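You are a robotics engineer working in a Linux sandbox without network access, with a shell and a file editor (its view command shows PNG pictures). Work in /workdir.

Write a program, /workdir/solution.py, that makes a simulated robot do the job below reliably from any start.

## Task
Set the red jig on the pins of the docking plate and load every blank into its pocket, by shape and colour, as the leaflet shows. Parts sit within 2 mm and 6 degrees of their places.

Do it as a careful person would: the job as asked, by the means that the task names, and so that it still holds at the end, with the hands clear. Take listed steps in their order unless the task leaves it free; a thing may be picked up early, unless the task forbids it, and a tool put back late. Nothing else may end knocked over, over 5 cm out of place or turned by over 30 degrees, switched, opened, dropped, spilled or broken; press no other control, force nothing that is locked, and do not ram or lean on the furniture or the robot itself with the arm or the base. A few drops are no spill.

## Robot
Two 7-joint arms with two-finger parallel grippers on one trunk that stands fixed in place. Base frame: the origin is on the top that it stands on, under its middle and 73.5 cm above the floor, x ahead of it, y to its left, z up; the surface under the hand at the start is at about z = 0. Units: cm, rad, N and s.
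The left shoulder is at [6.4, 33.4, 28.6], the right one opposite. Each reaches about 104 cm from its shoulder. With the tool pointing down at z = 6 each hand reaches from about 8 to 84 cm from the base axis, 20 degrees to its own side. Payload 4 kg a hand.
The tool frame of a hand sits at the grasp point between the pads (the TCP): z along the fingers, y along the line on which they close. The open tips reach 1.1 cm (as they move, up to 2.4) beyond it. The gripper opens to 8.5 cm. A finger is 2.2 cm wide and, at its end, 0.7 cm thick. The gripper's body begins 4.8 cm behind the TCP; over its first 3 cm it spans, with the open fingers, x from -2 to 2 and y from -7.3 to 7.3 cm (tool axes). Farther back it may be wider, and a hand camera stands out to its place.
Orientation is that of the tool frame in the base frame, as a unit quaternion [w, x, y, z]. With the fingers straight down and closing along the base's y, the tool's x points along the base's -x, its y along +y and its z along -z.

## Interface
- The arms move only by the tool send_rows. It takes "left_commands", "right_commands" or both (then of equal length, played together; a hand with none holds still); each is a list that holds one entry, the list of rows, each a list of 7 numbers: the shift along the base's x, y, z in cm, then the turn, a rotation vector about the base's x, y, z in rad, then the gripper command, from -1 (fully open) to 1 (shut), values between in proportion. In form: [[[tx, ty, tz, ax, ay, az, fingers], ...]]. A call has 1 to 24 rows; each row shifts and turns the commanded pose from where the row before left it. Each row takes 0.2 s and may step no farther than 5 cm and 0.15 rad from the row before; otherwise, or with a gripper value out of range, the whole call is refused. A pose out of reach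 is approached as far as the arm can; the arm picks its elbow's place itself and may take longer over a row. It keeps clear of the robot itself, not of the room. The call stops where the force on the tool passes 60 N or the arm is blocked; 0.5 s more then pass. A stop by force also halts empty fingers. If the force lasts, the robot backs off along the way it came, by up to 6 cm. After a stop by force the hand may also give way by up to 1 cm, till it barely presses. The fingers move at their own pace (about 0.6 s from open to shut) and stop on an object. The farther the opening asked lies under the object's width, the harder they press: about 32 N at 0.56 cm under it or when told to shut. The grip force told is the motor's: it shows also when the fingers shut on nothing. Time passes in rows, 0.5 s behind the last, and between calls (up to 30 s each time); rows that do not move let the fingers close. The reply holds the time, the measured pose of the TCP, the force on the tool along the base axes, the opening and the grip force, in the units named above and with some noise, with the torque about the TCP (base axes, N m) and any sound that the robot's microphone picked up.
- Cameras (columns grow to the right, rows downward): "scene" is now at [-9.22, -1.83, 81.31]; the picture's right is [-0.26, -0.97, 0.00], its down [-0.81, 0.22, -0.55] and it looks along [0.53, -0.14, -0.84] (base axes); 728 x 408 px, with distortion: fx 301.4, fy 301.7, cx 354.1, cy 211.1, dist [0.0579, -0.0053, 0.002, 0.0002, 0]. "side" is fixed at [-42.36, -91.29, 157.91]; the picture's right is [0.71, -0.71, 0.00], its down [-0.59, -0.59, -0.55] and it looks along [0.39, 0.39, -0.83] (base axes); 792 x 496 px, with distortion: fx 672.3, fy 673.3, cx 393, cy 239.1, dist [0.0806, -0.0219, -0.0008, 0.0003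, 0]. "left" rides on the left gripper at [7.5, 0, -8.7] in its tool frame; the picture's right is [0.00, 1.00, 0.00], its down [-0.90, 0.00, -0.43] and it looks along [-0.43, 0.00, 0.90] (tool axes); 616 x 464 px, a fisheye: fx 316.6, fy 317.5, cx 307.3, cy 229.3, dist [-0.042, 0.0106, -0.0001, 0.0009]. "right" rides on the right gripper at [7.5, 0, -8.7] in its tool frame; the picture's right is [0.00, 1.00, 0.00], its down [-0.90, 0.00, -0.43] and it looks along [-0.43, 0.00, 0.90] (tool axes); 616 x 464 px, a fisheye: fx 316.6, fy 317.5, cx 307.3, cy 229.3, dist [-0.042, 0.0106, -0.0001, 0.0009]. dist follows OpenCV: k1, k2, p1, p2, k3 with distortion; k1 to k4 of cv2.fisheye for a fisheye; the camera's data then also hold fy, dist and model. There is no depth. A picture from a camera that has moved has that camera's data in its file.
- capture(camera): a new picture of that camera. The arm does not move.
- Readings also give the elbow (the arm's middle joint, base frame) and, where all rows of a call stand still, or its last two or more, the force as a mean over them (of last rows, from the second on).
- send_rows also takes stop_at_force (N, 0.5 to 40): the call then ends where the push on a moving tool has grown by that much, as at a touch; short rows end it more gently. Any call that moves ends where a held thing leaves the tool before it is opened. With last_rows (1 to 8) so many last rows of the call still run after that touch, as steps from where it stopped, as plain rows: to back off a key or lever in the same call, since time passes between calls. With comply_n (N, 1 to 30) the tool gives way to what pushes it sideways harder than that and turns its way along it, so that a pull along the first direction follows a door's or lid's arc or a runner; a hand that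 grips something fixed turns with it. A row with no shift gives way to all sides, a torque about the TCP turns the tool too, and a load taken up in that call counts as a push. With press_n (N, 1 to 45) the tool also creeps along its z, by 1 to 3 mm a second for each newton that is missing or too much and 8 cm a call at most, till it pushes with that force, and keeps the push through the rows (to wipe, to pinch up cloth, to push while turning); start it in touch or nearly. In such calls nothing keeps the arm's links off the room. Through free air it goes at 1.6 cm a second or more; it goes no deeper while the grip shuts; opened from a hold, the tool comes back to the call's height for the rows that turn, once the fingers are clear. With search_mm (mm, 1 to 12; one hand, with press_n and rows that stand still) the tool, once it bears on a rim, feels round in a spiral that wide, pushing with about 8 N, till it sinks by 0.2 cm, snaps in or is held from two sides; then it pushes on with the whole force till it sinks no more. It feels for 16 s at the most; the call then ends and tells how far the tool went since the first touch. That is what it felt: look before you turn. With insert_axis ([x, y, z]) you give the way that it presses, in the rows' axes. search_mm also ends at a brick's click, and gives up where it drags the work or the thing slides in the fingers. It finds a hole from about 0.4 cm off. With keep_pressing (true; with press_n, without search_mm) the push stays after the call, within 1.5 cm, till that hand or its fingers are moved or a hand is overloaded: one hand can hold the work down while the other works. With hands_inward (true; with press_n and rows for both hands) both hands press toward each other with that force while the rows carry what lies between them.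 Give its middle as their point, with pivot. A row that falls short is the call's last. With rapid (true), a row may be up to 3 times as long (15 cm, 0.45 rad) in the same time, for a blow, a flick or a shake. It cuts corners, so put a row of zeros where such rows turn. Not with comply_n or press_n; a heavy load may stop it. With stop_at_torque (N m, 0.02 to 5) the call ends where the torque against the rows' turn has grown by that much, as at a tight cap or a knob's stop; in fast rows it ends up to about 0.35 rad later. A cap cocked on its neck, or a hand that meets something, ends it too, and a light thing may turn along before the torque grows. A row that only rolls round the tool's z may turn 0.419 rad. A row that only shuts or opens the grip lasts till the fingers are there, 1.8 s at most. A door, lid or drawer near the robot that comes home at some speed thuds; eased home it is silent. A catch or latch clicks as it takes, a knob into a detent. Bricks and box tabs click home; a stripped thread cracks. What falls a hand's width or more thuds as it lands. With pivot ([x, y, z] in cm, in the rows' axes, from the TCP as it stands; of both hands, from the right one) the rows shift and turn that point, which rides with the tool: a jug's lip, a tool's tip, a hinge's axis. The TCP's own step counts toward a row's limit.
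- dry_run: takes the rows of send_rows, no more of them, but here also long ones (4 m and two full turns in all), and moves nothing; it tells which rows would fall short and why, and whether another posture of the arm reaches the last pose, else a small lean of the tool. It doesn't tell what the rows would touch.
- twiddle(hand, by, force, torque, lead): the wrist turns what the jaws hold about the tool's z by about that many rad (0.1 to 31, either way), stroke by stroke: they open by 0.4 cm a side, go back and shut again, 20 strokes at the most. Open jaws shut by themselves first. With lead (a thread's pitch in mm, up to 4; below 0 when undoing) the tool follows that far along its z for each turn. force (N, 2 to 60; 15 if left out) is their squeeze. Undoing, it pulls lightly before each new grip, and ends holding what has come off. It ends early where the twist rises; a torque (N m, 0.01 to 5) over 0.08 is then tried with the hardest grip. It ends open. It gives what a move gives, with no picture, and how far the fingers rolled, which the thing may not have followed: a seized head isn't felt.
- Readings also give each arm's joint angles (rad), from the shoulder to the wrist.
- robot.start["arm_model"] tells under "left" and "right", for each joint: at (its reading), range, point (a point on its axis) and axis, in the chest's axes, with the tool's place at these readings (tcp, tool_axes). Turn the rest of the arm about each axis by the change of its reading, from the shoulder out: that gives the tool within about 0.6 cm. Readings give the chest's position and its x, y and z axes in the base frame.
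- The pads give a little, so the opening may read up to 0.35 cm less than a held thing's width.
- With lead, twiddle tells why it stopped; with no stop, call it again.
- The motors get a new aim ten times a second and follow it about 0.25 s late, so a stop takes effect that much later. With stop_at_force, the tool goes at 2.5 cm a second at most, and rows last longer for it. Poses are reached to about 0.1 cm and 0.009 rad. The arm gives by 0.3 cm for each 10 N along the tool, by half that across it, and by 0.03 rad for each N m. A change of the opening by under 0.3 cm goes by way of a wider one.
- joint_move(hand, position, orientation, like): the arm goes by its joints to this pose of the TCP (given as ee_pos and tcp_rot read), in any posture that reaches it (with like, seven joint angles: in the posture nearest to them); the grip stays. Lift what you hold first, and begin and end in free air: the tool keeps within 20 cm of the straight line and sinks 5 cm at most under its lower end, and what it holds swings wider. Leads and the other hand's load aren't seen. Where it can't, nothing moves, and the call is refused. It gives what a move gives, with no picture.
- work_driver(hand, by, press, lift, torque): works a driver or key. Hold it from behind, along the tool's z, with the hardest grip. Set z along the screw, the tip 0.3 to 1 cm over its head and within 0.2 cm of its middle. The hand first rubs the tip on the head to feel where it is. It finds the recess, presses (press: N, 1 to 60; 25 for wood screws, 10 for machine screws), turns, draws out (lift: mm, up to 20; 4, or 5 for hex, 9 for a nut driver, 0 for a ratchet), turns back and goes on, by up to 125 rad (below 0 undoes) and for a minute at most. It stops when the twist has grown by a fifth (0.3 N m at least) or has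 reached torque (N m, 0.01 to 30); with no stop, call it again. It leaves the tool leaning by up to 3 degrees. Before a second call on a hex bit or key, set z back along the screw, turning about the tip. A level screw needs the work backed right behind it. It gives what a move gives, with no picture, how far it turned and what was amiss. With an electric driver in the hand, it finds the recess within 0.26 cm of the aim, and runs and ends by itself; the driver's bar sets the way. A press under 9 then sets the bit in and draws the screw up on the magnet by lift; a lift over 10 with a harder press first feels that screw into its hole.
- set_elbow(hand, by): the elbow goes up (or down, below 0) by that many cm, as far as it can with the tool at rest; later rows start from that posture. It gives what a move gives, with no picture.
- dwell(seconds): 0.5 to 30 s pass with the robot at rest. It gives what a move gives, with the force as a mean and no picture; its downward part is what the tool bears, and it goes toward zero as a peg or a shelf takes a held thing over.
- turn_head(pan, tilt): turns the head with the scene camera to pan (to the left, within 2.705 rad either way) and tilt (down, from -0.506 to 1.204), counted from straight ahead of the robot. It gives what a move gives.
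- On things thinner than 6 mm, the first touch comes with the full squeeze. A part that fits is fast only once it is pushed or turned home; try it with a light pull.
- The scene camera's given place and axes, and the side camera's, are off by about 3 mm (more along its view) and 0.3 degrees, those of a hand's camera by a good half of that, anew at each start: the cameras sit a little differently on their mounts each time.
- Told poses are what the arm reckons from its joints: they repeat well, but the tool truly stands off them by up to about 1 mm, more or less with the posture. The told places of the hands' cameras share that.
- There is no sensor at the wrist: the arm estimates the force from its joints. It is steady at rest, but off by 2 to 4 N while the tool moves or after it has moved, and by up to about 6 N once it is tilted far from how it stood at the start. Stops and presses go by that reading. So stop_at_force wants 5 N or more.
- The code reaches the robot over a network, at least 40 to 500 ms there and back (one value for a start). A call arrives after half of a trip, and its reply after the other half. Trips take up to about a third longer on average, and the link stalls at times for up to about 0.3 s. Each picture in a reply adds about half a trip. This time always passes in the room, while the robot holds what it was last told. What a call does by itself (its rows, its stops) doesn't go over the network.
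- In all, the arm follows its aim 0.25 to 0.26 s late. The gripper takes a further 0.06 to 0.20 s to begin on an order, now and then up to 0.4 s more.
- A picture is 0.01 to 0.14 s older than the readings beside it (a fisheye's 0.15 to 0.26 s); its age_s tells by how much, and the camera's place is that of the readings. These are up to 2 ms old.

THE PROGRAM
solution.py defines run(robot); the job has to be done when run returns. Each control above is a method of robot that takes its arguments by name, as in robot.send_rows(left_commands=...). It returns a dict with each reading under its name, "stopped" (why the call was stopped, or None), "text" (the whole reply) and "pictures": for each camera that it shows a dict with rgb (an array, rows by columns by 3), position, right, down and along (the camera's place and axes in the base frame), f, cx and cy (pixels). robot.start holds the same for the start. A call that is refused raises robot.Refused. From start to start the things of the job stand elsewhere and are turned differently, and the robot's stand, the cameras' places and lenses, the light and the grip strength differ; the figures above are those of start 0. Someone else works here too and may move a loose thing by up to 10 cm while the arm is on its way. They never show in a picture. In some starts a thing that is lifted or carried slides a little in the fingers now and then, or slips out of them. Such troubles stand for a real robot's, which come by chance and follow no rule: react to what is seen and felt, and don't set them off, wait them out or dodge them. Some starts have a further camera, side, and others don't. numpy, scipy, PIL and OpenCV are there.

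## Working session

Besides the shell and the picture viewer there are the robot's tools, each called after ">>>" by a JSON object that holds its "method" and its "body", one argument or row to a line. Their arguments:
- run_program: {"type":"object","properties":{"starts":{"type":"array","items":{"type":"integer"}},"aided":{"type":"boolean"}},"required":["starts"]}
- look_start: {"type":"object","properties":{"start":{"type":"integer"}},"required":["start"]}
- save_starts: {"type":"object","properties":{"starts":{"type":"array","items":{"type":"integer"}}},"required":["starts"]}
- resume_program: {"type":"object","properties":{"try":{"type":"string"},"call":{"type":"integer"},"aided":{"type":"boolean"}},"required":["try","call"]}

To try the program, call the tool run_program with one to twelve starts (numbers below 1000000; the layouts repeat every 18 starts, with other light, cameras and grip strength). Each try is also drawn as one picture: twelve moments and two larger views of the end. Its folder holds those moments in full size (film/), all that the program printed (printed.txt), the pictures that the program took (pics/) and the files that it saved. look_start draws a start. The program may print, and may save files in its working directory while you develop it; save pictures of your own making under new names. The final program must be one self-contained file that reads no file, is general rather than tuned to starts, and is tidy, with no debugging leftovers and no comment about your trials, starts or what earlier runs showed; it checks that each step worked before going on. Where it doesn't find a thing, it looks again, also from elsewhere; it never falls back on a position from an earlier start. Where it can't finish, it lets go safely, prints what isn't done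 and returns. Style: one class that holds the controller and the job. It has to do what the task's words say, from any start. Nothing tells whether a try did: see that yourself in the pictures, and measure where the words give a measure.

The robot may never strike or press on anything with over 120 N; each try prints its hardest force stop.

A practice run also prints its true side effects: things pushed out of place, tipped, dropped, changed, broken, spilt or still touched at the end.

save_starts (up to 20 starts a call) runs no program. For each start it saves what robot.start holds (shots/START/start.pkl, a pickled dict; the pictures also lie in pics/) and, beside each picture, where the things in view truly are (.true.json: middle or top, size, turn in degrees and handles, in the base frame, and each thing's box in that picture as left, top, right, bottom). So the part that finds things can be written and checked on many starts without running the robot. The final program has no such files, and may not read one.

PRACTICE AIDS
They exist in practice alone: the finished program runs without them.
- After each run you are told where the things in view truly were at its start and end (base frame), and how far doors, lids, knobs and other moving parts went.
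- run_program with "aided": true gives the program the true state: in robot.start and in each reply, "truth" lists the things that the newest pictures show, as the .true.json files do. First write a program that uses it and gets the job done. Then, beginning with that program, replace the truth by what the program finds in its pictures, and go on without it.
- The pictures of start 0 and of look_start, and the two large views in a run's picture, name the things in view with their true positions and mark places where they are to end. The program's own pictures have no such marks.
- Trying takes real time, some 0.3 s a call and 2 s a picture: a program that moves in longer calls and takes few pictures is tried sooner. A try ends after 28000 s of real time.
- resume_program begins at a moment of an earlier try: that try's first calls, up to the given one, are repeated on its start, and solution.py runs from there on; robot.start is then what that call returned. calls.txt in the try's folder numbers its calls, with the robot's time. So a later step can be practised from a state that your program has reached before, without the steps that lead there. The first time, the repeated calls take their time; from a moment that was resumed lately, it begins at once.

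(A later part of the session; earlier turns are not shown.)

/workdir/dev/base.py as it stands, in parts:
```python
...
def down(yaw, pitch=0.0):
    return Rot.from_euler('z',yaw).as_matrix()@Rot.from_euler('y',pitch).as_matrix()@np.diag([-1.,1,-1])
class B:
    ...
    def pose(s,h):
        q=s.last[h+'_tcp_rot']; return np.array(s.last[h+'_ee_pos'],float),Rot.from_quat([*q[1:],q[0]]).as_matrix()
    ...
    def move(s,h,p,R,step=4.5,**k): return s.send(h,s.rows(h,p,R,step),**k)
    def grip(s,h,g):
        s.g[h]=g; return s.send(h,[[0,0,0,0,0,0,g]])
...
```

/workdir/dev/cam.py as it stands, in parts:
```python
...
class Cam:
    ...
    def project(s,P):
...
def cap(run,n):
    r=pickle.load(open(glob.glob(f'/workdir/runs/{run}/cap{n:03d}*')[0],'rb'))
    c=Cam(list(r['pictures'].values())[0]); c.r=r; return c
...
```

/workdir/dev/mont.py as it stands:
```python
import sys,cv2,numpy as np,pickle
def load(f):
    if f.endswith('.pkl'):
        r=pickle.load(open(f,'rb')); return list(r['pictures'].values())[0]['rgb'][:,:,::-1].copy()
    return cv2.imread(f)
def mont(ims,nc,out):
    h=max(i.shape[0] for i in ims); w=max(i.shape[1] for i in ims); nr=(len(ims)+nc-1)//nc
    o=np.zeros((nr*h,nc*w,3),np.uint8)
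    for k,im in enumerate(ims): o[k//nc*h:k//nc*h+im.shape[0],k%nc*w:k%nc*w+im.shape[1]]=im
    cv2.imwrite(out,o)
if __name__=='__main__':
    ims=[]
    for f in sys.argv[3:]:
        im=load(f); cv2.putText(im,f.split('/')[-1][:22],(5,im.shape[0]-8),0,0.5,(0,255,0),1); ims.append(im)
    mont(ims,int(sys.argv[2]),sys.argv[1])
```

View /workdir/dev/s1.png

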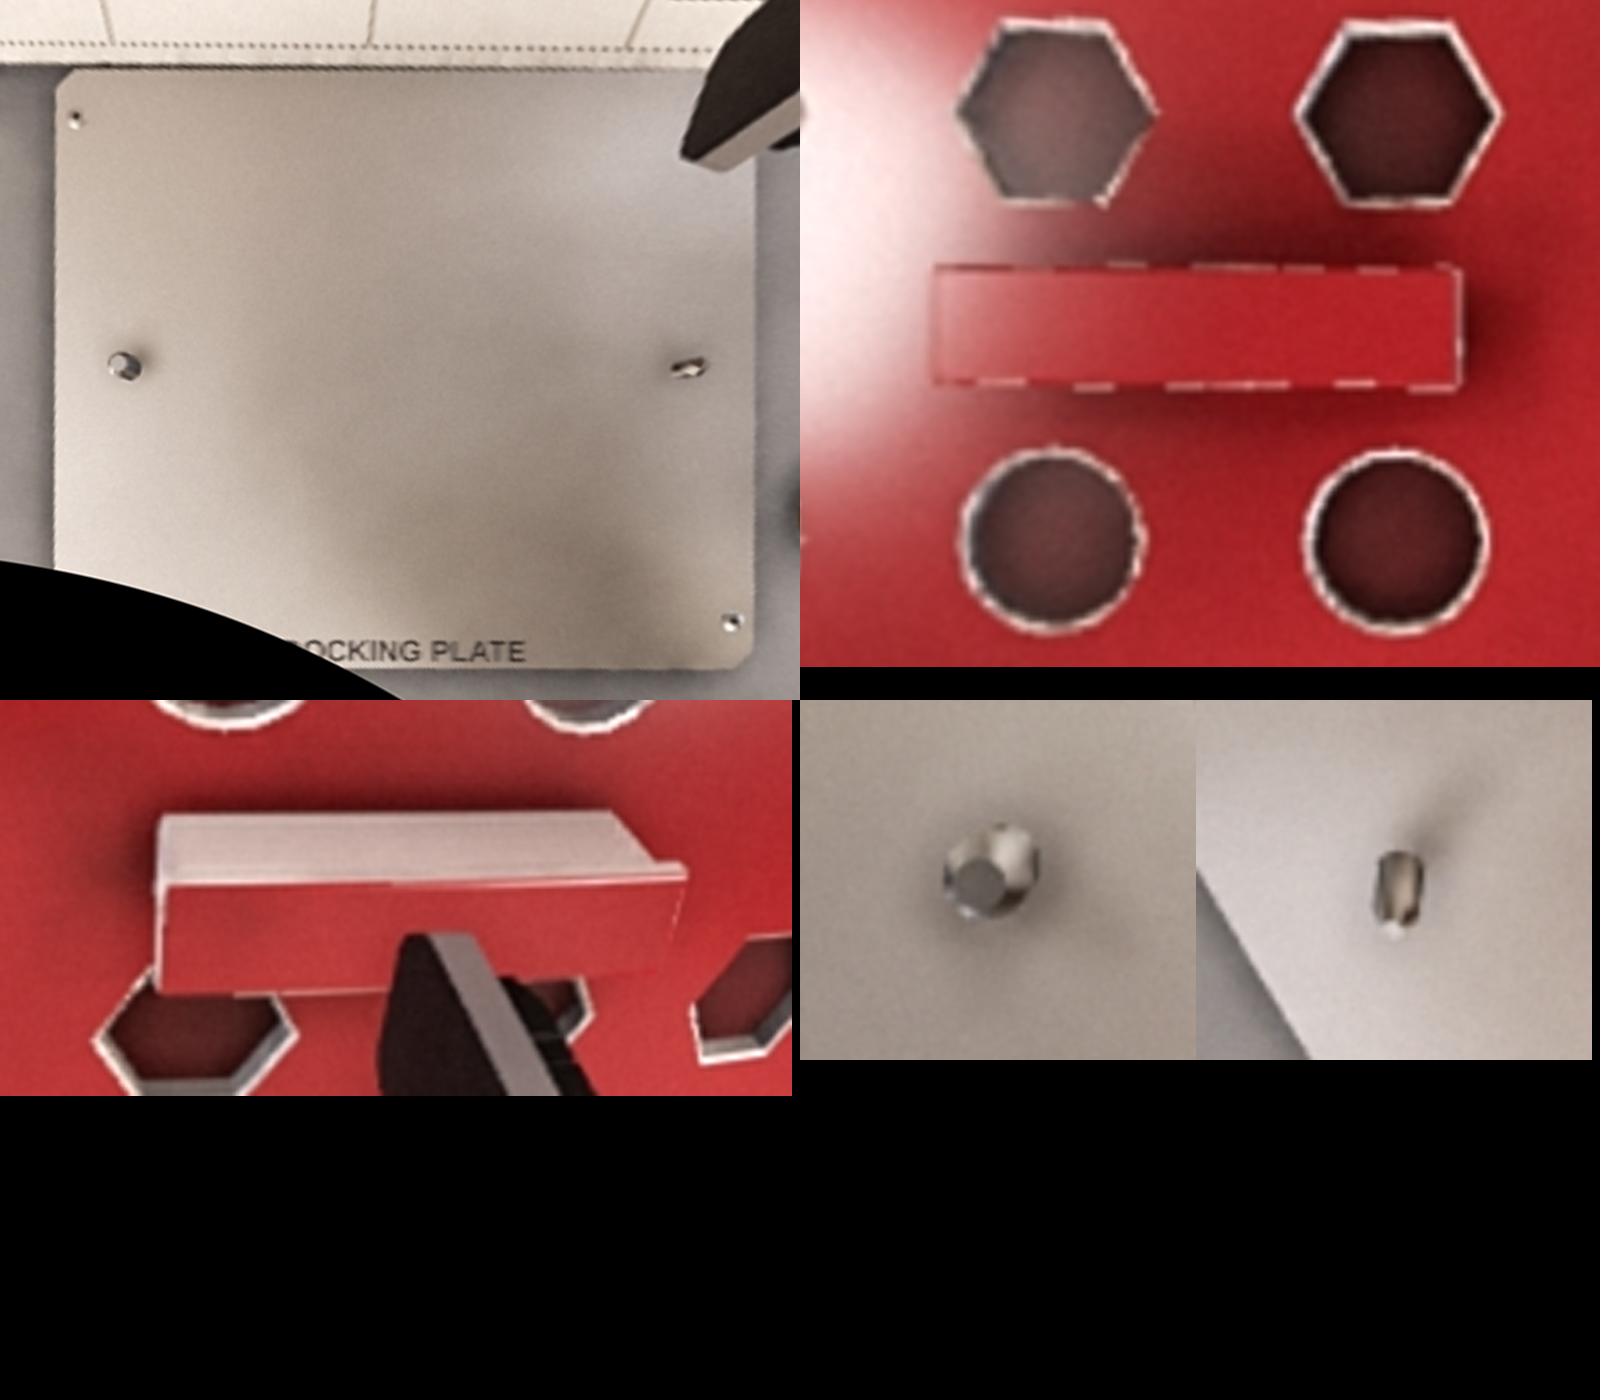

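```bash
cd /workdir; cat > dev/fit0.py <<'E'
import sys; sys.path.insert(0,'dev')
from cam import *; from mont import mont
from scipy.spatial.transform import Rotation as Rot
import copy
np.set_printoptions(precision=3,suppress=True,linewidth=200)
def ngon(n,r): a=np.arange(n)*2*np.pi/n; return r*np.c_[np.cos(a),np.sin(a)]
SH={'name':np.array([(-1.9,-1.3),(1.9,-1.3),(1.9,.4),(1.0,1.3),(-1.9,1.3)]),'hex':ngon(6,1.6),'round':ngon(24,1.4),
 'shield':np.array([(-1.8,-1.3),(.1,-1.3),(1.1,-.8),(1.8,0),(1.1,.8),(.1,1.3),(-1.8,1.3)])}
def outline(poly,step):
    P=[];N=[];E=[]
    for k,(a,b) in enumerate(zip(poly,np.roll(poly,-1,0))):
        L=np.linalg.norm(b-a); t=(b-a)/L; n=max(1,int(L/step))
        s=(np.arange(n)+.5)/n*(L-0.2)+.1
        P+=list(a+s[:,None]*t); N+=[(t[1],-t[0])]*n; E+=[k]*n
    return np.array(P),np.array(N),np.array(E)
X=(-8.7,-2.9,2.9,8.7)
PK=[('name',x,8.2,1 if x<0 else -1) for x in X]+[('hex',x,3.6,1) for x in X]+[('round',x,-3.6,1) for x in X]+[('shield',x,-8.2,-1 if x<-5 else 1) for x in X[:3]]
P=[];N=[];ID=[];ED=[]
for i,(s,x,y,g) in enumerate(PK):
    p,n,e=outline(SH[s],.3); P.append(g*(p+.15*n)+[x,y]); N.append(g*n); ID+=[i]*len(p); ED+=list(e)
P=np.vstack(P);N=np.vstack(N);ID=np.array(ID);ED=np.array(ED)
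P=np.c_[P,0*P[:,0]];N=np.c_[N,0*N[:,0]];T=np.cross([0,0,1],N)
def measure(img,uv,n,reach,sign):
    s=np.arange(-reach-1,reach+1.01,.25); t=np.c_[-n[:,1],n[:,0]]
    pr=0
    for o in (-1,0,1):
        q=(uv[:,None]+s[None,:,None]*n[:,None]+o*t[:,None]).astype(np.float32)
        pr=pr+cv2.remap(img,q[...,0],q[...,1],cv2.INTER_CUBIC)/3
    g=sign*(pr[:,4:]-pr[:,:-4]); s=s[2:-2]
    k=np.argmax(g[:,1:-1],1)+1; r=np.arange(len(k))
    a,b,c=g[r,k-1],g[r,k],g[r,k+1]; ok=(b>=a)&(b>=c)&(b>15)
    return s[k]+.25*np.clip((a-c)/(2*(a-2*b+c)-1e-9),-.5,.5),ok*1.
def fit(pix,x,imgs,sig,reaches,sign=-1):
    x=np.array(x,float); x0=x.copy(); sig=np.array(sig,float)
    for reach in reaches:
        uv=pix(x,0); t=pix(x,.01)-uv; n=np.stack([-t[...,1],t[...,0]],-1); n/=np.linalg.norm(n,axis=-1,keepdims=True)
        m=[measure(im,u,nn,reach,sign) for im,u,nn in zip(imgs,uv,n)]
        d=np.concatenate([a for a,b in m]); w=np.concatenate([b for a,b in m]); u=uv.reshape(-1,2)
        w*=(u[:,1]>4)&(u[:,0]>4)&(u[:,0]<612)&((u[:,1]<268)|((abs(u[:,0]-307)<95)&(u[:,1]<390)))
        J=np.stack([((pix(x+1e-4*e,0)-uv)*n).sum(-1).ravel()/1e-4 for e in np.eye(len(x))],1)
        dx=0*x
        for it in range(6):
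            r=d-J@dx; ww=w/(1+(r/max(.4,reach/3))**2)**2
            dx=np.linalg.solve(J.T@(J*ww[:,None])/.25+np.diag(sig**-2),J.T@(ww*d)/.25+(x0-x)/sig**2)
        x+=dx
    return x,d-J@dx,w,J
def mounted(c,m):
    c=copy.copy(c); c.pos=c.pos+m[:3]@c.R; c.R=Rot.from_rotvec(m[3:]).as_matrix().T@c.R; return c
if __name__=='__main__':
    cs=[cap('003_start0',n) for n in range(2,12)]
    imgs=[c.rgb[...,1].astype(np.float32) for c in cs]
    def pix(x,e):
        W=(P+e*T)@Rot.from_euler('z',x[3]).as_matrix().T+x[:3]
        return np.array([mounted(c,x[4:]).project(W) for c in cs])
    x,r,w,J=fit(pix,[29.3,18.4,.8,np.radians(-66),0,0,0,0,0,0],imgs,[1,1,.001,1,.3,.3,.3,.01,.01,.01],(8,5,3,2,2))
    print(x[:3],np.degrees(x[3]),x[4:7],np.degrees(x[7:]),'mad',np.median(abs(r[w>0])),w.mean())
    R=[];W=[];S=[]
    for c,im in zip(cs,imgs):
        c=mounted(c,x[4:])
        def pix1(y,e):
            return c.project((P+e*T+y[6]*N)@(Rot.from_rotvec([y[4],y[5],0])*Rot.from_euler('z',y[3])).as_matrix().T+y[:3])[None]
        y,r,w,J=fit(pix1,[*x[:4],0,0,0],[im],[1,1,1,1,.1,.1,.1],(3,2,2))
        print(c.r['last']['left_ee_pos'],(y[:3]-x[:3]),np.degrees(y[3]-x[3]).round(2),np.degrees(y[4:6]),'grow',y[6].round(3),'mad %.2f'%np.median(abs(r[w>0])),int(w.sum()))
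        R.append(r/J[:,6]+y[6]);W.append(w*(abs(r)<1.5))
    R=np.array(R);W=np.array(W)
    for i,pk in enumerate(PK):
        m=(ID==i)[None]&(W>0); A=np.c_[np.broadcast_to(N[None,:,:2],R.shape+(2,))[m],np.ones(m.sum())]
        print(pk,np.linalg.lstsq(A,R[m],rcond=None)[0], np.array([np.median(R[m&(ED==e)[None]]) for e in range(len(SH[pk[0]]))]) if pk[0]!='round' else '')
E
python3 dev/fit0.py
```

```text
[29.251 18.423  0.8  ] -65.69154900866299 [ 0.11  -0.014 -0.008] [ 0.095  0.244 -0.398] mad 0.38522500462991194 0.771551724137931
[32.05, 19.63, 15.97] [ 0.001 -0.034 -0.012] -0.06 [0.073 0.112] grow 0.039 mad 0.19 449
[32.04, 19.64, 9.02] [-0.04   0.034  0.053] 0.02 [0.015 0.121] grow 0.023 mad 0.20 342
[28.07, 21.15, 9.0] [ 0.008 -0.001  0.005] -0.12 [-0.156  0.03 ] grow 0.015 mad 0.16 352
[26.59, 17.17, 9.06] [-0.004  0.005  0.005] -0.06 [-0.225 -0.045] grow 0.012 mad 0.21 384
[26.47, 17.21, 15.88] [-0.021  0.076 -0.087] 0.04 [0.024 0.199] grow 0.028 mad 0.17 440
[28.04, 21.18, 16.04] [-0.024  0.009 -0.007] -0.08 [-0.234  0.3  ] grow 0.033 mad 0.17 425
[35.15, 27.55, 7.05] [-0.003  0.036 -0.009] 0.03 [-0.097  0.185] grow 0.013 mad 0.14 318
[39.9, 16.51, 6.97] [ 0.015 -0.024  0.025] 0.03 [-0.172  0.115] grow 0.01 mad 0.11 308
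[30.86, 12.63, 7.02] [-0.004 -0.042  0.04 ] 0.04 [-0.052  0.21 ] grow 0.021 mad 0.21 273
[25.97, 23.34, 7.0] [ 0.031  0.02  -0.006] 0.05 [-0.019  0.089] grow 0.019 mad 0.19 286
('name', -8.7, 8.2, 1) [-0.002 -0.     0.018] [0.015 0.016 0.005 0.014 0.016]
('name', -2.9, 8.2, 1) [ 0.006 -0.003  0.02 ] [0.017 0.021 0.012 0.021 0.013]
('name', 2.9, 8.2, -1) [-0.     0.     0.017] [0.015 0.004 0.016 0.013 0.013]
('name', 8.7, 8.2, -1) [ 0.007 -0.001  0.017] [0.009 0.005 0.012 0.011 0.023]
('hex', -8.7, 3.6, 1) [-0.002  0.002  0.025] [0.024 0.024 0.025 0.026 0.013 0.033]
('hex', -2.9, 3.6, 1) [-0.002 -0.006  0.028] [0.024 0.025 0.02  0.029 0.04  0.026]
('hex', 2.9, 3.6, 1) [-0.001 -0.001  0.024] [0.023 0.027 0.022 0.022 0.031 0.022]
('hex', 8.7, 3.6, 1) [0.002 0.003 0.027] [0.033 0.022 0.023 0.03  0.016 0.023]
('round', -8.7, -3.6, 1) [0.003 0.001 0.027] 
('round', -2.9, -3.6, 1) [-0.002 -0.001  0.024] 
('round', 2.9, -3.6, 1) [-0.007  0.001  0.024] 
('round', 8.7, -3.6, 1) [-0.01   0.002  0.028] 
('shield', -8.7, -8.2, -1) [-0.076  0.009  0.019] [ 0.004  0.056  0.089  0.077  0.045 -0.014 -0.043]
('shield', -2.9, -8.2, 1) [0.091 0.009 0.012] [ 0.007  0.044  0.068  0.092  0.065  0.011 -0.077]
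('shield', 2.9, -8.2, 1) [0.079 0.008 0.017] [ 0.014  0.04   0.072  0.08   0.051  0.01  -0.057]
```

```bash
cd /workdir; python3 - <<'E'
import sys; sys.path.insert(0,'dev')
from fit0 import *
m=np.array([0.11,-0.014,-0.008,*np.radians([0.095,0.244,-0.398])])
cs=[mounted(cap('003_start0',n),m) for n in (1,12,13,14,15)]
imgs=[c.rgb[...,1].astype(np.float32) for c in cs]
p,n,e=outline(np.array([(-14,-12),(14,-12),(14,12),(-14,12.)]),.25); k=(abs(p[:,0])<13)|(abs(p[:,1])<11); p=np.c_[p,0*p[:,0]][k]; n=np.c_[n,0*n[:,0]][k]; t=np.cross([0,0,1],n)
def pix(x,e):
    W=(p+e*t+n*[x[4],x[5],0])@Rot.from_euler('z',x[3]).as_matrix().T+x[:3]
    return np.array([c.project(W) for c in cs])
x,r,w,J=fit(pix,[35.94,-14.2,.6,-np.pi/2,0,0],imgs,[1,1,1,.1,1,1],(6,4,3,2,2))
print(x,np.degrees(x[3]),np.median(abs(r[w>0])),w.sum())
ims=[]
for c in cs[1:4]:
    im=cv2.resize(c.rgb[:,:,::-1],None,fx=1,fy=1)
    for sx in (-11,11):
        for z in (0.6,1.8):
            u=c.project(np.array([sx,0,0])@Rot.from_euler('z',x[3]).as_matrix().T+[x[0],x[1],z]); 
        u0=c.project(np.array([sx,0,0])@Rot.from_euler('z',x[3]).as_matrix().T+[x[0],x[1],1.2]).astype(int)
        if 30<u0[0]<586 and 30<u0[1]<430:
            o=cv2.resize(im[u0[1]-25:u0[1]+25,u0[0]-25:u0[0]+25],None,fx=8,fy=8,interpolation=cv2.INTER_CUBIC)
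            for z,r in ((.6,.5 if sx<0 else .35),(1.9,.2)):
                for a in ngon(12,r):
                    u=(c.project(np.array([sx+a[0],a[1],0])@Rot.from_euler('z',x[3]).as_matrix().T+[x[0],x[1],z])-u0+25.5)*8
                    cv2.circle(o,tuple(u.astype(int)),2,(0,255,0) if z<1 else (0,0,255),-1)
            ims.append(o)
mont(ims,3,'dev/s1.png')
E
```

```text
[ 35.95  -14.033   0.547  -1.567   0.017  -0.033] -89.80754036562912 0.215561906232994 1095.0
```

View /workdir/dev/s1.png

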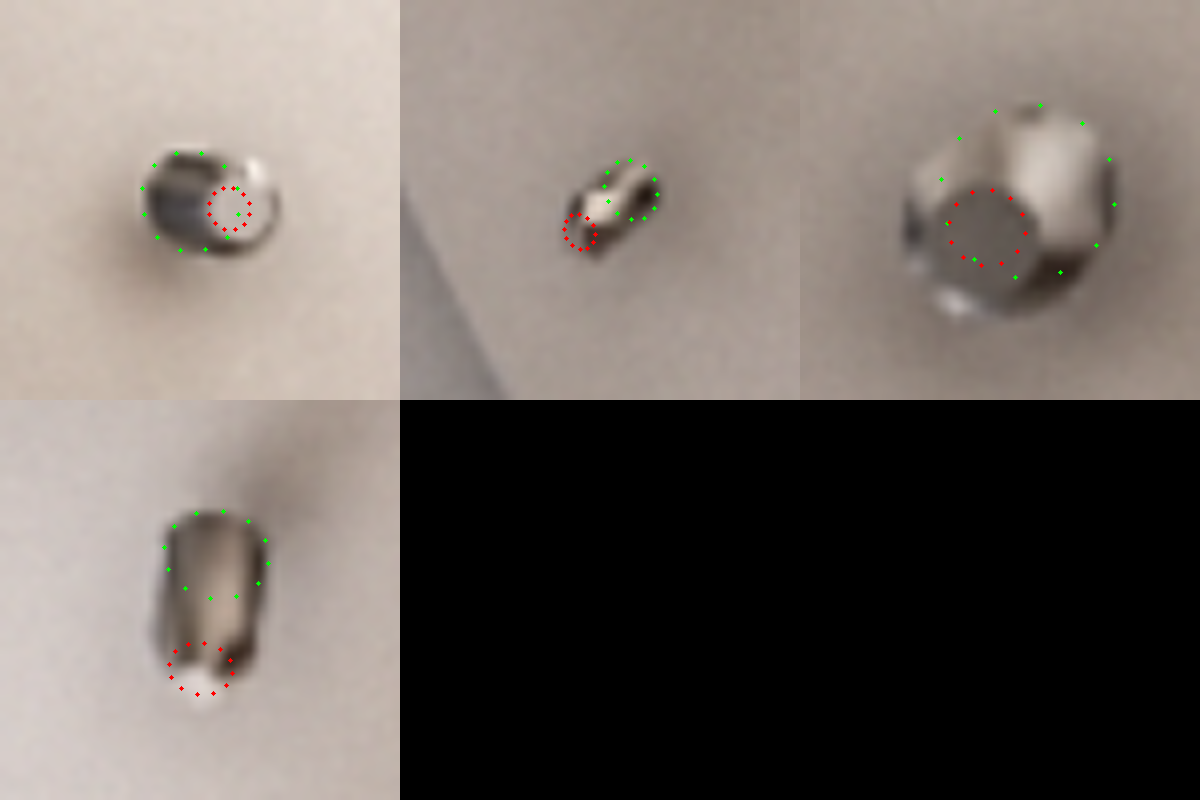

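```bash
cd /workdir; cat dev/base.py > solution.py; cat >> solution.py <<'E'
def run(robot):
    b=B(robot); D=np.radians
    G=lambda w:1-2*w/8.5
    def tr(r): print('   truth',[(t['name'],t['centre'],t['yaw'],t['tilt']) for t in r['truth'] if t['centre'][2]>0.75])
    b.move('right',[30,-60,20],down(1.5))
    b.move('right',[38,-58,8],down(2.5))
    for w in (0,2.7,4.5,6):
        b.grip('right',G(w)); b.cap('right','w%d'%(w*10))
        b.move('right',[38,-58,3],down(2.5)); b.move('right',[38,-58,0.5],down(2.5),step=.15,stop_at_force=6); print(b.last['text'].split('left_ee')[0]); r=robot.dwell(seconds=1); print('   dwell',r['right_ee_pos'],r['right_contact_force'],r['right_grip_width']); b.last=r
        b.move('right',[38,-58,8],down(2.5))
    # one hand looks at the other
    b.grip('right',G(2.7))
    b.move('right',[35,-35,14],down(1.57))
    b.move('left',[30,0,20],down(1.2)); b.move('left',[30,0,20],down(3.0)); b.move('left',[35,-5,16],down(4.71,-1.1)); b.cap('left','other')
    b.move('right',[35,-35,14],down(3.14)); b.cap('left','other')
    b.move('right',[35,-55,22],down(2.5))
    b.move('left',[35,5,18],down(3.5))
    J=[29.25,18.42]; y=D(-65.69+180)
    b.grip('left',G(4.5))
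    b.move('left',[*J,9],down(y)); b.cap('left','prejig')
    b.move('left',[*J,3.8],down(y),stop_at_force=10)
    b.grip('left',1); b.cap('left','gripjig')
    b.move('left',[*J,6.5],down(y)); tr(b.cap('left','liftjig')); r=robot.dwell(seconds=1); print('   dwell',r['left_contact_force'],r['left_torque'])
    y=D(-89.8+180)
    b.move('left',[30,5,6.5],down(y))
    b.move('left',[35.95,-14.03,6.5],down(y)); b.move('left',[35.95,-14.03,6.2],down(y)); tr(b.cap('left','hoverjig'))
    b.move('left',[35.95,-14.03,4.0],down(y),step=.2,stop_at_force=10); print(b.last['text']); tr(b.cap('left','downjig'))
    b.grip('left',G(3.5)); b.move('left',[35.95,-14.03,14],down(y)); tr(b.cap('left','after'))
    b.move('left',[30,33,28],down(2.5))
    # blanks
    for (x,yy,a,w),(px,py,pa) in (((34.5,-52,137,2.6),(-8.7,8.2,0)),((26.9,-54.9,120,2.8),(-2.9,-3.6,270)),((39.2,-42.2,159,2.6),(2.98,-8.2,180)),((44.8,-50.8,152,2.77),(8.7,3.6,180))):
        b.grip('right',G(w+1.6))
        b.move('right',[x,yy,7.5],down(D(a))); b.cap('right','pre')
        b.move('right',[x,yy,3.07],down(D(a)),stop_at_force=10)
        b.grip('right',1); b.cap('right','grip')
        b.move('right',[x,yy,6.5],down(D(a))); tr(b.cap('right','lift'))
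        T=[35.95+py,-14.03-px]; ya=D(-90+pa) if pa else D(270)
        b.move('right',[36,-35,6.5],down((ya+D(a))/2))
        b.move('right',[*T,6.5],down(ya)); b.move('right',[*T,5.0],down(ya)); tr(b.cap('right','hover'))
        b.move('right',[*T,3.4],down(ya),step=.15,stop_at_force=8); print(b.last['text'].split('left_ee')[0],b.last['text'].split('head pan')[-1]); r=robot.dwell(seconds=.5); b.last=r; print('   dwell',r['right_ee_pos'],r['right_contact_force'],r['right_grip_width']); tr(b.cap('right','down'))
        b.grip('right',G(w+.7)); p,R=b.pose('right'); b.move('right',p+[0,0,4],R); tr(b.cap('right','after'))
        b.move('right',[36,-35,8],down(2.6))
E
```

```text
(no output)
```

>>> {"method": "run_program", "body": {
  "starts": [0],
  "aided": true
}}

```text
start 0: the program ran to its end; ended at 164 s after 131 calls; force stops 0; side effects: none; picture: runs/006_start0/film.png
truly, at the start (base frame, cm): red jig middle [29.3, 18.4, 1.7], turned -66.0 degrees; white name blank middle [44.4, -64.1, 0.7], turned -76.0 degrees; white name blank middle [15.7, -28.2, 0.7], turned -90.0 degrees; white name blank middle [59.8, -39.4, 0.7], turned 38.0 degrees; white name blank middle [34.5, -52.0, 0.7], turned 137.0 degrees; blue hexagon blank middle [51.3, -40.1, 0.7], turned 26.0 degrees; yellow hexagon blank middle [20.8, -65.5, 0.7], turned 95.0 degrees; yellow hexagon blank middle [18.1, -34.2, 0.7], turned -102.0 degrees; blue hexagon blank middle [44.8, -50.8, 0.7], turned 152.0 degrees; gold round blank middle [31.2, -44.1, 0.7], turned 131.0 degrees; black round blank middle [16.5, -42.4, 0.7], turned 142.0 degrees; gold round blank middle [30.1, -31.8, 0.7], turned -87.0 degrees; black round blank middle [26.9, -54.9, 0.7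], turned 77.0 degrees; beech shield blank middle [39.2, -42.2, 0.7], turned -21.0 degrees; beech shield blank middle [11.2, -54.7, 0.7], turned -79.0 degrees; beech shield blank middle [32.3, -36.8, 0.7], turned 81.0 degrees
truly, at the end (base frame, cm): red jig middle [36.0, -14.0, 2.5], turned -90.0 degrees; white name blank middle [44.4, -64.1, 0.7], turned -76.0 degrees; white name blank middle [15.7, -28.2, 0.7], turned -90.0 degrees; white name blank middle [59.8, -39.4, 0.7], turned 38.0 degrees; white name blank middle [44.2, -5.3, 1.9], turned -90.0 degrees; blue hexagon blank middle [51.3, -40.1, 0.7], turned 26.0 degrees; yellow hexagon blank middle [20.8, -65.5, 0.7], turned 95.0 degrees; yellow hexagon blank middle [18.1, -34.2, 0.7], turned -102.0 degrees; blue hexagon blank middle [39.7, -22.7, 1.9], turned 90.0 degrees; gold round blank middle [31.2, -44.1, 0.7], turned 131.0 degrees; black round blank middle [16.5, -42.4, 0.7], turned 142.0 degrees; gold round blank middle [30.1, -31.8, 0.7], turned -87.0 degrees; black round blank middle [32.4, -11.2, 1.9], turned 137.0 degrees; beech shield blank middle [27.8, -17.1, 1.9], turned -90.0 degrees; beech shield blank middle [11.2, -54.7, 0.7], turned -79.0 degrees; beech shield blank middle [32.3, -36.8, 0.7], turned 81.0 degrees
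53.2 [44.8, -50.79, 6.56] [0.002, 0.97, -0.244, 0.002] F [3.2, 1.7, -1.8] w 2.81 None [] real 0.91
cap 33 right lift real 1.99
   truth [('red jig', [36.0, -14.0, 2.5], -90.0, 0), ('white name blank', [44.2, -5.3, 1.9], -90.0, 0), ('blue hexagon blank', [44.8, -50.9, 4.1], 152.0, 0), ('black round blank', [32.4, -11.2, 1.9], 137.0, 0), ('beech shield blank', [27.8, -17.1, 1.9], -90.0, 0)]
send right 5 t 154.9 [36.02, -34.99, 6.48] [-0.001, 0.873, -0.488, -0.002] F [2.3, 0.8, -1.2] w 2.81 None [] real 1.95
send right 4 t 156.3 [39.53, -22.64, 6.44] [-0.002, -0.707, 0.707, 0.001] F [0.3, 1.2, -0.8] w 2.81 None [] real 1.71
send right 1 t 157.1 [39.54, -22.92, 5.0] [0.002, -0.707, 0.708, -0.001] F [2.6, 1.8, 0.8] w 2.81 None [] real 0.84
cap 34 right hover real 1.40
   truth [('red jig', [36.0, -14.0, 2.5], -90.0, 0), ('white name blank', [44.2, -5.3, 1.9], -90.0, 0), ('blue hexagon blank', [39.5, -23.0, 2.6], 90.0, 0), ('black round blank', [32.4, -11.2, 1.9], 137.0, 0), ('beech shield blank', [27.8, -17.1, 1.9], -90.0, 0)]
send right 11 t 158.7 [39.57, -22.87, 4.93] [0.002, -0.707, 0.708, -0.002] F [1.9, 1.7, 0.6] w 2.81 stopped in row 4 (right hand): the force on the tool changed by as much as was asked; the commanded pose now lies on the row's line, as far along as the tool got [] real 2.04
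time_s: 158.7
 , tilt: [-0.264, 0.991]
stopped in row 4 (right hand): the force on the tool changed by as much as was asked; the commanded pose now lies on the row's line, as far along as the tool got
   dwell [39.58, -22.86, 4.93] [2.1, 1.7, 0.5] 2.81
cap 35 right down real 1.59
   truth [('red jig', [36.0, -14.0, 2.5], -90.0, 0), ('white name blank', [44.2, -5.3, 1.9], -90.0, 0), ('blue hexagon blank', [39.5, -23.0, 2.5], 90.0, 0), ('black round blank', [32.4, -11.2, 1.9], 137.0, 0), ('beech shield blank', [27.8, -17.1, 1.9], -90.0, 0)]
send right 1 t 161.1 [39.58, -22.86, 4.92] [0.002, -0.707, 0.708, -0.002] F [1.8, 1.6, 0.1] w 3.49 None [] real 1.41
send right 1 t 161.8 [39.54, -22.83, 8.94] [0.003, -0.707, 0.708, -0.002] F [0.9, 1.8, -3.0] w 3.49 None [] real 0.59
cap 36 right after real 1.81
   truth [('red jig', [36.0, -14.0, 2.5], -90.0, 0), ('white name blank', [44.2, -5.3, 1.9], -90.0, 0), ('blue hexagon blank', [39.7, -22.7, 1.9], 90.0, 0), ('black round blank', [32.4, -11.2, 1.9], 137.0, 0), ('beech shield blank', [27.8, -17.1, 1.9], -90.0, 0)]
send right 8 t 164.2 [35.96, -35.03, 7.93] [0.002, 0.963, -0.27, 0.0] F [3.5, 3.7, -1.4] w 3.49 None [] real 1.32
```

```bash
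cd /workdir; R=runs/006_start0; grep -v -E "^(left_|right_|chest|head|cap|time_s|$)" $R/printed.txt | sed 's/\[\] real.*//; s/the force on the tool changed.*/FORCE/' | cut -c1-260 | head -130
python3 dev/mont.py dev/s1.png 3 $R/cap00[1-9]* ; python3 dev/mont.py dev/s2.png 3 $R/cap01[0-8]*;  python3 dev/mont.py dev/s3.png 3 $R/cap02[0-4]* $R/cap02[89]* $R/cap03[46]*
```

```text
send right 11 t 2.8 [30.02, -60.06, 20.03] [0.001, -0.681, 0.732, 0.0] F [2.7, -0.6, 1.4] w 8.53 None 
send right 8 t 5.7 [38.02, -58.14, 8.03] [0.0, 0.949, -0.315, 0.003] F [1.3, 1.7, 0.5] w 8.53 None 
send right 1 t 7.9 [38.06, -58.01, 8.02] [0.0, 0.949, -0.315, 0.002] F [1.4, 0.9, 1.1] w 0.0 None 
send right 2 t 9.0 [38.04, -57.92, 2.97] [0.0, 0.949, -0.315, -0.002] F [1.2, 2.2, -0.6] w 0.0 None 
send right 17 t 11.0 [38.03, -58.0, 2.38] [0.001, 0.949, -0.315, -0.001] F [1.3, 2.3, -1.0] w 0.0 stopped in row 7 (right hand): FORCE
   dwell [38.03, -58.0, 2.38] [1.4, 2.0, -1.1] 0.0
send right 2 t 13.6 [37.97, -58.0, 8.05] [0.0, 0.949, -0.315, 0.002] F [2.1, 1.2, -2.3] w 0.0 None 
send right 1 t 14.8 [37.94, -57.96, 8.0] [-0.001, 0.949, -0.315, 0.001] F [2.2, 1.4, -0.3] w 2.66 None 
send right 2 t 15.9 [37.98, -58.02, 2.95] [-0.002, 0.949, -0.315, 0.001] F [0.8, 0.5, 0.4] w 2.66 None 
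send right 17 t 18.0 [38.06, -58.04, 2.38] [-0.001, 0.949, -0.315, 0.002] F [1.7, 1.9, 0.9] w 2.66 stopped in row 7 (right hand): FORCE
   dwell [38.04, -58.04, 2.38] [1.2, 1.7, 0.5] 2.66
send right 2 t 20.6 [37.95, -57.96, 8.01] [0.003, 0.949, -0.315, -0.003] F [2.2, 0.2, -2.0] w 2.66 None 
send right 1 t 21.8 [37.96, -57.99, 8.0] [0.003, 0.949, -0.315, -0.003] F [2.1, 0.6, -2.0] w 4.46 None 
send right 2 t 22.9 [38.0, -57.97, 2.91] [-0.001, 0.949, -0.315, 0.0] F [1.3, 1.5, -0.3] w 4.46 None 
send right 17 t 25.4 [38.04, -58.04, 2.17] [-0.001, 0.949, -0.316, 0.0] F [3.5, 2.0, -0.5] w 4.46 stopped in row 9 (right hand): FORCE
   dwell [38.04, -58.05, 2.17] [3.5, 1.9, -0.9] 4.46
send right 2 t 27.9 [37.99, -57.94, 8.02] [-0.001, 0.949, -0.316, 0.001] F [1.7, -0.3, -2.6] w 4.46 None 
send right 1 t 29.1 [38.0, -57.97, 8.0] [-0.001, 0.949, -0.316, 0.001] F [0.9, 0.6, -2.1] w 6.01 None 
send right 2 t 30.2 [38.0, -57.96, 3.0] [-0.001, 0.949, -0.316, 0.0] F [0.1, 1.4, 0.4] w 6.01 None 
send right 17 t 33.1 [38.03, -57.99, 1.89] [0.0, 0.949, -0.315, 0.001] F [1.5, 0.3, -0.6] w 6.01 stopped in row 11 (right hand): FORCE
   dwell [38.01, -58.0, 1.89] [1.7, 0.3, -1.1] 6.01
send right 2 t 35.7 [37.93, -57.94, 8.04] [0.004, 0.949, -0.316, 0.001] F [1.2, 3.0, -0.3] w 6.01 None 
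send right 1 t 37.0 [37.95, -57.98, 8.02] [0.0, 0.949, -0.316, 0.0] F [2.4, 3.2, -0.2] w 2.66 None 
send right 7 t 39.0 [34.99, -35.03, 13.99] [0.0, -0.706, 0.708, 0.002] F [0.2, 0.4, -2.1] w 2.66 None 
send left 9 t 41.4 [29.98, 0.05, 20.05] [0.001, -0.566, 0.825, 0.001] F [1.4, -3.2, 0.7] w 8.53 None 
send left 13 t 44.6 [29.93, 0.02, 20.08] [-0.002, 0.997, -0.071, 0.0] F [0.7, -3.5, -0.5] w 8.53 None 
send left 14 t 48.0 [35.02, -4.99, 15.99] [0.37, 0.606, 0.601, -0.367] F [1.6, 2.6, 0.9] w 8.53 None 
send right 12 t 51.1 [35.06, -35.06, 14.04] [-0.001, 1.0, 0.001, 0.001] F [2.7, 2.6, -0.5] w 2.66 None 
send right 5 t 53.6 [34.98, -54.97, 21.94] [0.001, 0.948, -0.318, 0.002] F [1.4, -0.9, -0.7] w 2.66 None 
send left 12 t 56.8 [35.02, 4.94, 18.01] [0.002, 0.984, 0.18, -0.001] F [1.0, 0.1, 0.5] w 8.53 None 
send left 1 t 57.9 [35.01, 4.94, 18.0] [0.002, 0.984, 0.181, -0.001] F [1.0, 0.2, 0.5] w 4.54 None 
send left 11 t 60.7 [29.31, 18.49, 9.01] [0.0, 0.839, -0.545, 0.001] F [1.4, 0.1, 1.4] w 4.54 None 
send left 2 t 63.5 [29.2, 18.49, 3.76] [0.0, 0.842, -0.539, -0.001] F [1.9, 0.2, 1.2] w 4.54 None 
send left 1 t 65.1 [29.21, 18.48, 3.78] [0.0, 0.841, -0.541, -0.001] F [2.8, 0.5, 1.6] w 1.76 None 
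send left 1 t 66.0 [29.25, 18.44, 6.55] [-0.001, 0.842, -0.54, -0.001] F [2.0, -0.5, -2.1] w 1.76 None 
   truth [('red jig', [29.3, 18.3, 4.5], -66.0, 0)]
   dwell [3.2, -0.7, -3.3] [-0.08, 0.25, 0.04]
send left 4 t 69.9 [30.06, 5.0, 6.51] [-0.003, -0.707, 0.707, -0.004] F [2.1, -0.5, -6.8] w 1.76 None 
send left 5 t 71.5 [35.95, -14.09, 6.43] [0.0, -0.707, 0.707, 0.003] F [1.7, 0.2, -6.1] w 1.76 None 
send left 1 t 73.1 [35.89, -14.0, 6.19] [-0.001, 0.71, -0.705, 0.0] F [0.7, -1.2, -3.5] w 1.76 None 
   truth [('red jig', [35.9, -14.1, 4.1], -90.0, 0)]
send left 11 t 76.3 [36.0, -13.96, 4.59] [-0.001, 0.708, -0.706, 0.0] F [1.6, 0.6, -5.6] w 1.76 stopped in row 11 (left hand): FORCE
left joints allow a turn about the tool's z of: [3.142, -4.363]
stopped in row 11 (left hand): FORCE
   truth [('red jig', [36.0, -14.0, 2.5], -90.0, 0)]
send left 1 t 77.4 [35.99, -14.07, 4.62] [-0.001, 0.708, -0.706, 0.001] F [1.4, -0.8, 2.2] w 3.53 None 
send left 3 t 78.8 [36.0, -13.96, 14.02] [-0.001, 0.708, -0.706, 0.001] F [1.5, -1.1, 0.9] w 3.53 None 
   truth [('red jig', [36.0, -14.0, 2.5], -90.0, 0)]
send left 11 t 82.5 [30.01, 32.91, 27.95] [0.003, 0.949, -0.315, -0.001] F [3.3, 0.4, 0.8] w 3.53 None 
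send right 1 t 84.2 [34.97, -55.01, 22.0] [0.001, 0.948, -0.318, 0.002] F [0.5, 2.6, -1.8] w 4.21 None 
send right 4 t 85.6 [34.47, -52.01, 7.49] [0.0, 0.93, -0.367, 0.0] F [1.2, 1.2, -0.1] w 4.21 None 
send right 1 t 88.1 [34.46, -51.99, 3.11] [-0.001, 0.93, -0.367, 0.0] F [2.6, 0.5, -0.5] w 4.21 None 
send right 1 t 89.8 [34.46, -51.99, 3.12] [-0.001, 0.93, -0.367, 0.0] F [2.5, 0.8, -0.7] w 2.59 None 
send right 1 t 90.7 [34.57, -52.01, 6.6] [-0.001, 0.93, -0.367, 0.001] F [2.6, 0.7, -2.5] w 2.59 None 
   truth [('red jig', [36.0, -14.0, 2.5], -90.0, 0), ('white name blank', [34.6, -52.0, 4.2], 137.0, 0)]
send right 9 t 93.2 [35.98, -34.98, 6.41] [0.003, 0.979, 0.204, 0.002] F [1.1, 0.9, 0.0] w 2.59 None 
send right 9 t 96.3 [44.09, -5.47, 6.46] [0.0, 0.707, 0.707, -0.001] F [1.1, 4.0, -0.9] w 2.59 None 
send right 1 t 97.9 [44.31, -5.22, 5.1] [0.0, 0.708, 0.706, -0.001] F [-0.1, 1.0, -2.1] w 2.59 None 
   truth [('red jig', [36.0, -14.0, 2.5], -90.0, 0), ('white name blank', [44.3, -5.2, 2.7], -90.0, 0)]
send right 12 t 100.0 [44.28, -5.28, 4.74] [0.0, 0.707, 0.707, -0.001] F [0.5, -0.3, -2.1] w 2.59 stopped in row 7 (right hand): FORCE
 , tilt: [-0.264, 0.991]
stopped in row 7 (right hand): FORCE
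   dwell [44.28, -5.28, 4.76] [0.3, -0.2, -2.8] 2.59
   truth [('red jig', [36.0, -14.0, 2.5], -90.0, 0), ('white name blank', [44.2, -5.3, 2.3], -90.0, 0)]
send right 1 t 102.2 [44.28, -5.28, 4.75] [0.001, 0.704, 0.71, -0.001] F [0.4, 1.3, -3.3] w 3.28 None 
send right 1 t 103.0 [44.2, -5.31, 8.79] [0.001, 0.704, 0.71, 0.0] F [0.2, 3.3, -1.8] w 3.28 None 
   truth [('red jig', [36.0, -14.0, 2.5], -90.0, 0), ('white name blank', [44.2, -5.3, 1.9], -90.0, 0)]
send right 16 t 106.9 [36.09, -35.06, 7.96] [-0.002, 0.963, -0.268, 0.001] F [0.8, 3.7, -1.1] w 3.28 None 
send right 1 t 107.9 [36.07, -35.04, 7.96] [-0.002, 0.963, -0.268, 0.001] F [0.7, 3.3, -1.0] w 4.39 None 
send right 5 t 109.6 [26.87, -54.94, 7.52] [0.001, 0.867, -0.498, 0.0] F [2.2, 3.2, -1.0] w 4.39 None 
send right 1 t 112.1 [26.92, -54.84, 3.09] [0.0, 0.864, -0.503, -0.001] F [1.7, 1.9, -0.6] w 4.39 None 
send right 1 t 113.3 [26.92, -54.84, 3.11] [0.0, 0.864, -0.503, -0.001] F [1.6, 1.9, -0.9] w 2.81 None 
send right 1 t 114.3 [26.97, -54.9, 6.51] [0.0, 0.866, -0.5, -0.001] F [1.2, 1.4, -0.8] w 2.81 None 
   truth [('red jig', [36.0, -14.0, 2.5], -90.0, 0), ('white name blank', [44.2, -5.3, 1.9], -90.0, 0), ('black round blank', [27.0, -55.0, 4.1], 77.0, 0)]
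send right 5 t 116.1 [36.01, -34.91, 6.48] [0.0, 0.966, -0.258, 0.003] F [0.0, 1.0, -1.5] w 2.81 None 
send right 6 t 117.9 [32.34, -11.22, 6.44] [0.001, 1.0, 0.0, -0.003] F [2.0, 1.8, -0.9] w 2.81 None 
send right 1 t 118.7 [32.32, -11.18, 4.98] [0.001, 1.0, -0.001, 0.002] F [2.1, 1.0, 0.5] w 2.81 None 
   truth [('red jig', [36.0, -14.0, 2.5], -90.0, 0), ('white name blank', [44.2, -5.3, 1.9], -90.0, 0), ('black round blank', [32.4, -11.2, 2.6], 137.0, 0)]
send right 11 t 121.2 [32.34, -11.11, 4.32] [0.001, 1.0, -0.001, 0.002] F [1.6, 1.1, 1.6] w 2.81 stopped in row 9 (right hand): FORCE
 , tilt: [-0.264, 0.991]
stopped in row 9 (right hand): FORCE
   dwell [32.35, -11.1, 4.32] [2.0, 1.1, 1.3] 2.81
   truth [('red jig', [36.0, -14.0, 2.5], -90.0, 0), ('white name blank', [44.2, -5.3, 1.9], -90.0, 0), ('black round blank', [32.4, -11.2, 1.9], 137.0, 0)]
send right 1 t 123.3 [32.36, -11.1, 4.31] [-0.001, 1.0, -0.001, -0.002] F [2.6, 1.8, 0.1] w 3.49 None 
send right 1 t 124.3 [32.32, -11.15, 8.29] [-0.001, 1.0, -0.001, -0.002] F [3.2, 3.1, -2.0] w 3.49 None 
   truth [('red jig', [36.0, -14.0, 2.5], -90.0, 0), ('white name blank', [44.2, -5.3, 1.9], -90.0, 0), ('black round blank', [32.4, -11.2, 1.9], 137.0, 0)]
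send right 6 t 126.4 [35.99, -35.08, 8.01] [0.0, 0.964, -0.266, 0.001] F [2.2, 3.4, 0.0] w 3.49 None 
send right 1 t 127.3 [35.99, -35.05, 8.0] [0.001, 0.964, -0.266, 0.001] F [1.7, 3.4, -0.6] w 4.21 None 
send right 2 t 128.3 [39.24, -42.19, 7.47] [-0.002, 0.983, -0.181, -0.001] F [1.8, 3.0, -0.6] w 4.21 None 
send right 1 t 130.8 [39.2, -42.16, 3.07] [-0.001, 0.983, -0.182, 0.0] F [2.9, 1.9, 1.1] w 4.21 None 
send right 1 t 132.0 [39.2, -42.16, 3.09] [-0.001, 0.983, -0.182, 0.0] F [2.6, 1.8, 1.2] w 2.59 None 
send right 1 t 132.9 [39.12, -42.26, 6.5] [0.004, 0.983, -0.182, 0.002] F [1.3, 2.5, -1.3] w 2.59 None 
   truth [('red jig', [36.0, -14.0, 2.5], -90.0, 0), ('white name blank', [44.2, -5.3, 1.9], -90.0, 0), ('black round blank', [32.4, -11.2, 1.9], 137.0, 0), ('beech shield blank', [39.2, -42.3, 4.1], -21.0, 1)]
send right 5 t 135.0 [36.06, -34.95, 6.47] [-0.002, 0.885, -0.466, -0.001] F [3.3, 1.2, -0.5] w 2.59 None 
send right 5 t 136.8 [27.73, -17.02, 6.58] [0.0, 0.708, -0.706, -0.002] F [4.5, 1.1, -1.1] w 2.59 None 
send right 1 t 137.6 [27.79, -16.99, 4.97] [-0.002, -0.705, 0.71, -0.003] F [0.7, 1.8, 0.3] w 2.59 None 
   truth [('red jig', [36.0, -14.0, 2.5], -90.0, 0), ('white name blank', [44.2, -5.3, 1.9], -90.0, 0), ('black round blank', [32.4, -11.2, 1.9], 137.0, 0), ('beech shield blank', [27.7, -17.1, 2.6], -90.0, 1)]
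send right 11 t 139.8 [27.83, -16.95, 4.3] [0.003, -0.705, 0.709, -0.001] F [2.6, 1.7, 2.8] w 2.59 stopped in row 7 (right hand): FORCE
 , tilt: [-0.264, 0.991]
stopped in row 7 (right hand): FORCE
   dwell [27.85, -16.98, 4.31] [3.1, 3.3, 1.9] 2.59
   truth [('red jig', [36.0, -14.0, 2.5], -90.0, 0), ('white name blank', [44.2, -5.3, 1.9], -90.0, 0), ('black round blank', [32.4, -11.2, 1.9], 137.0, 0), ('beech shield blank', [27.8, -17.1, 1.9], -90.0, 0)]
send right 1 t 142.0 [27.8, -17.02, 4.3] [-0.001, -0.705, 0.709, -0.003] F [2.3, 1.9, 1.3] w 3.28 None 
send right 1 t 142.9 [27.85, -17.01, 8.32] [0.0, -0.705, 0.709, -0.003] F [1.6, 0.4, -0.5] w 3.28 None 
   truth [('red jig', [36.0, -14.0, 2.5], -90.0, 0), ('white name blank', [44.2, -5.3, 1.9], -90.0, 0), ('black round blank', [32.4, -11.2, 1.9], 137.0, 0), ('beech shield blank', [27.8, -17.1, 1.9], -90.0, 0)]
send right 8 t 145.4 [35.95, -35.08, 7.98] [0.0, 0.964, -0.267, -0.002] F [2.9, 2.9, -2.2] w 3.28 None 
send right 1 t 146.4 [35.95, -35.07, 7.99] [0.0, 0.964, -0.267, -0.002] F [2.9, 2.7, -1.8] w 4.39 None 
send right 5 t 148.0 [44.86, -50.78, 7.43] [0.001, 0.971, -0.239, -0.002] F [1.0, 2.5, -2.0] w 4.39 None 
send right 1 t 150.5 [44.75, -50.77, 3.07] [-0.002, 0.97, -0.244, -0.001] F [1.3, 3.4, -0.4] w 4.39 None 
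send right 1 t 152.2 [44.73, -50.75, 3.12] [-0.002, 0.97, -0.244, 0.002] F [1.6, 3.3, -1.1] w 2.81 None 
send right 1 t 153.2 [44.8, -50.79, 6.56] [0.002, 0.97, -0.244, 0.002] F [3.2, 1.7, -1.8] w 2.81 None 
   truth [('red jig', [36.0, -14.0, 2.5], -90.0, 0), ('white name blank', [44.2, -5.3, 1.9], -90.0, 0), ('blue hexagon blank', [44.8, -50.9, 4.1], 152.0, 0), ('black round blank', [32.4, -11.2, 1.9], 137.0, 0), ('beech shield blank', [27.8, -17.1, 1.9], -90.0,
send right 5 t 154.9 [36.02, -34.99, 6.48] [-0.001, 0.873, -0.488, -0.002] F [2.3, 0.8, -1.2] w 2.81 None 
send right 4 t 156.3 [39.53, -22.64, 6.44] [-0.002, -0.707, 0.707, 0.001] F [0.3, 1.2, -0.8] w 2.81 None 
send right 1 t 157.1 [39.54, -22.92, 5.0] [0.002, -0.707, 0.708, -0.001] F [2.6, 1.8, 0.8] w 2.81 None 
   truth [('red jig', [36.0, -14.0, 2.5], -90.0, 0), ('white name blank', [44.2, -5.3, 1.9], -90.0, 0), ('blue hexagon blank', [39.5, -23.0, 2.6], 90.0, 0), ('black round blank', [32.4, -11.2, 1.9], 137.0, 0), ('beech shield blank', [27.8, -17.1, 1.9], -90.0, 
send right 11 t 158.7 [39.57, -22.87, 4.93] [0.002, -0.707, 0.708, -0.002] F [1.9, 1.7, 0.6] w 2.81 stopped in row 4 (right hand): FORCE
 , tilt: [-0.264, 0.991]
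stopped in row 4 (right hand): FORCE
   dwell [39.58, -22.86, 4.93] [2.1, 1.7, 0.5] 2.81
   truth [('red jig', [36.0, -14.0, 2.5], -90.0, 0), ('white name blank', [44.2, -5.3, 1.9], -90.0, 0), ('blue hexagon blank', [39.5, -23.0, 2.5], 90.0, 0), ('black round blank', [32.4, -11.2, 1.9], 137.0, 0), ('beech shield blank', [27.8, -17.1, 1.9], -90.0, 
send right 1 t 161.1 [39.58, -22.86, 4.92] [0.002, -0.707, 0.708, -0.002] F [1.8, 1.6, 0.1] w 3.49 None 
send right 1 t 161.8 [39.54, -22.83, 8.94] [0.003, -0.707, 0.708, -0.002] F [0.9, 1.8, -3.0] w 3.49 None 
   truth [('red jig', [36.0, -14.0, 2.5], -90.0, 0), ('white name blank', [44.2, -5.3, 1.9], -90.0, 0), ('blue hexagon blank', [39.7, -22.7, 1.9], 90.0, 0), ('black round blank', [32.4, -11.2, 1.9], 137.0, 0), ('beech shield blank', [27.8, -17.1, 1.9], -90.0, 
send right 8 t 164.2 [35.96, -35.03, 7.93] [0.002, 0.963, -0.27, 0.0] F [3.5, 3.7, -1.4] w 3.49 None 
```

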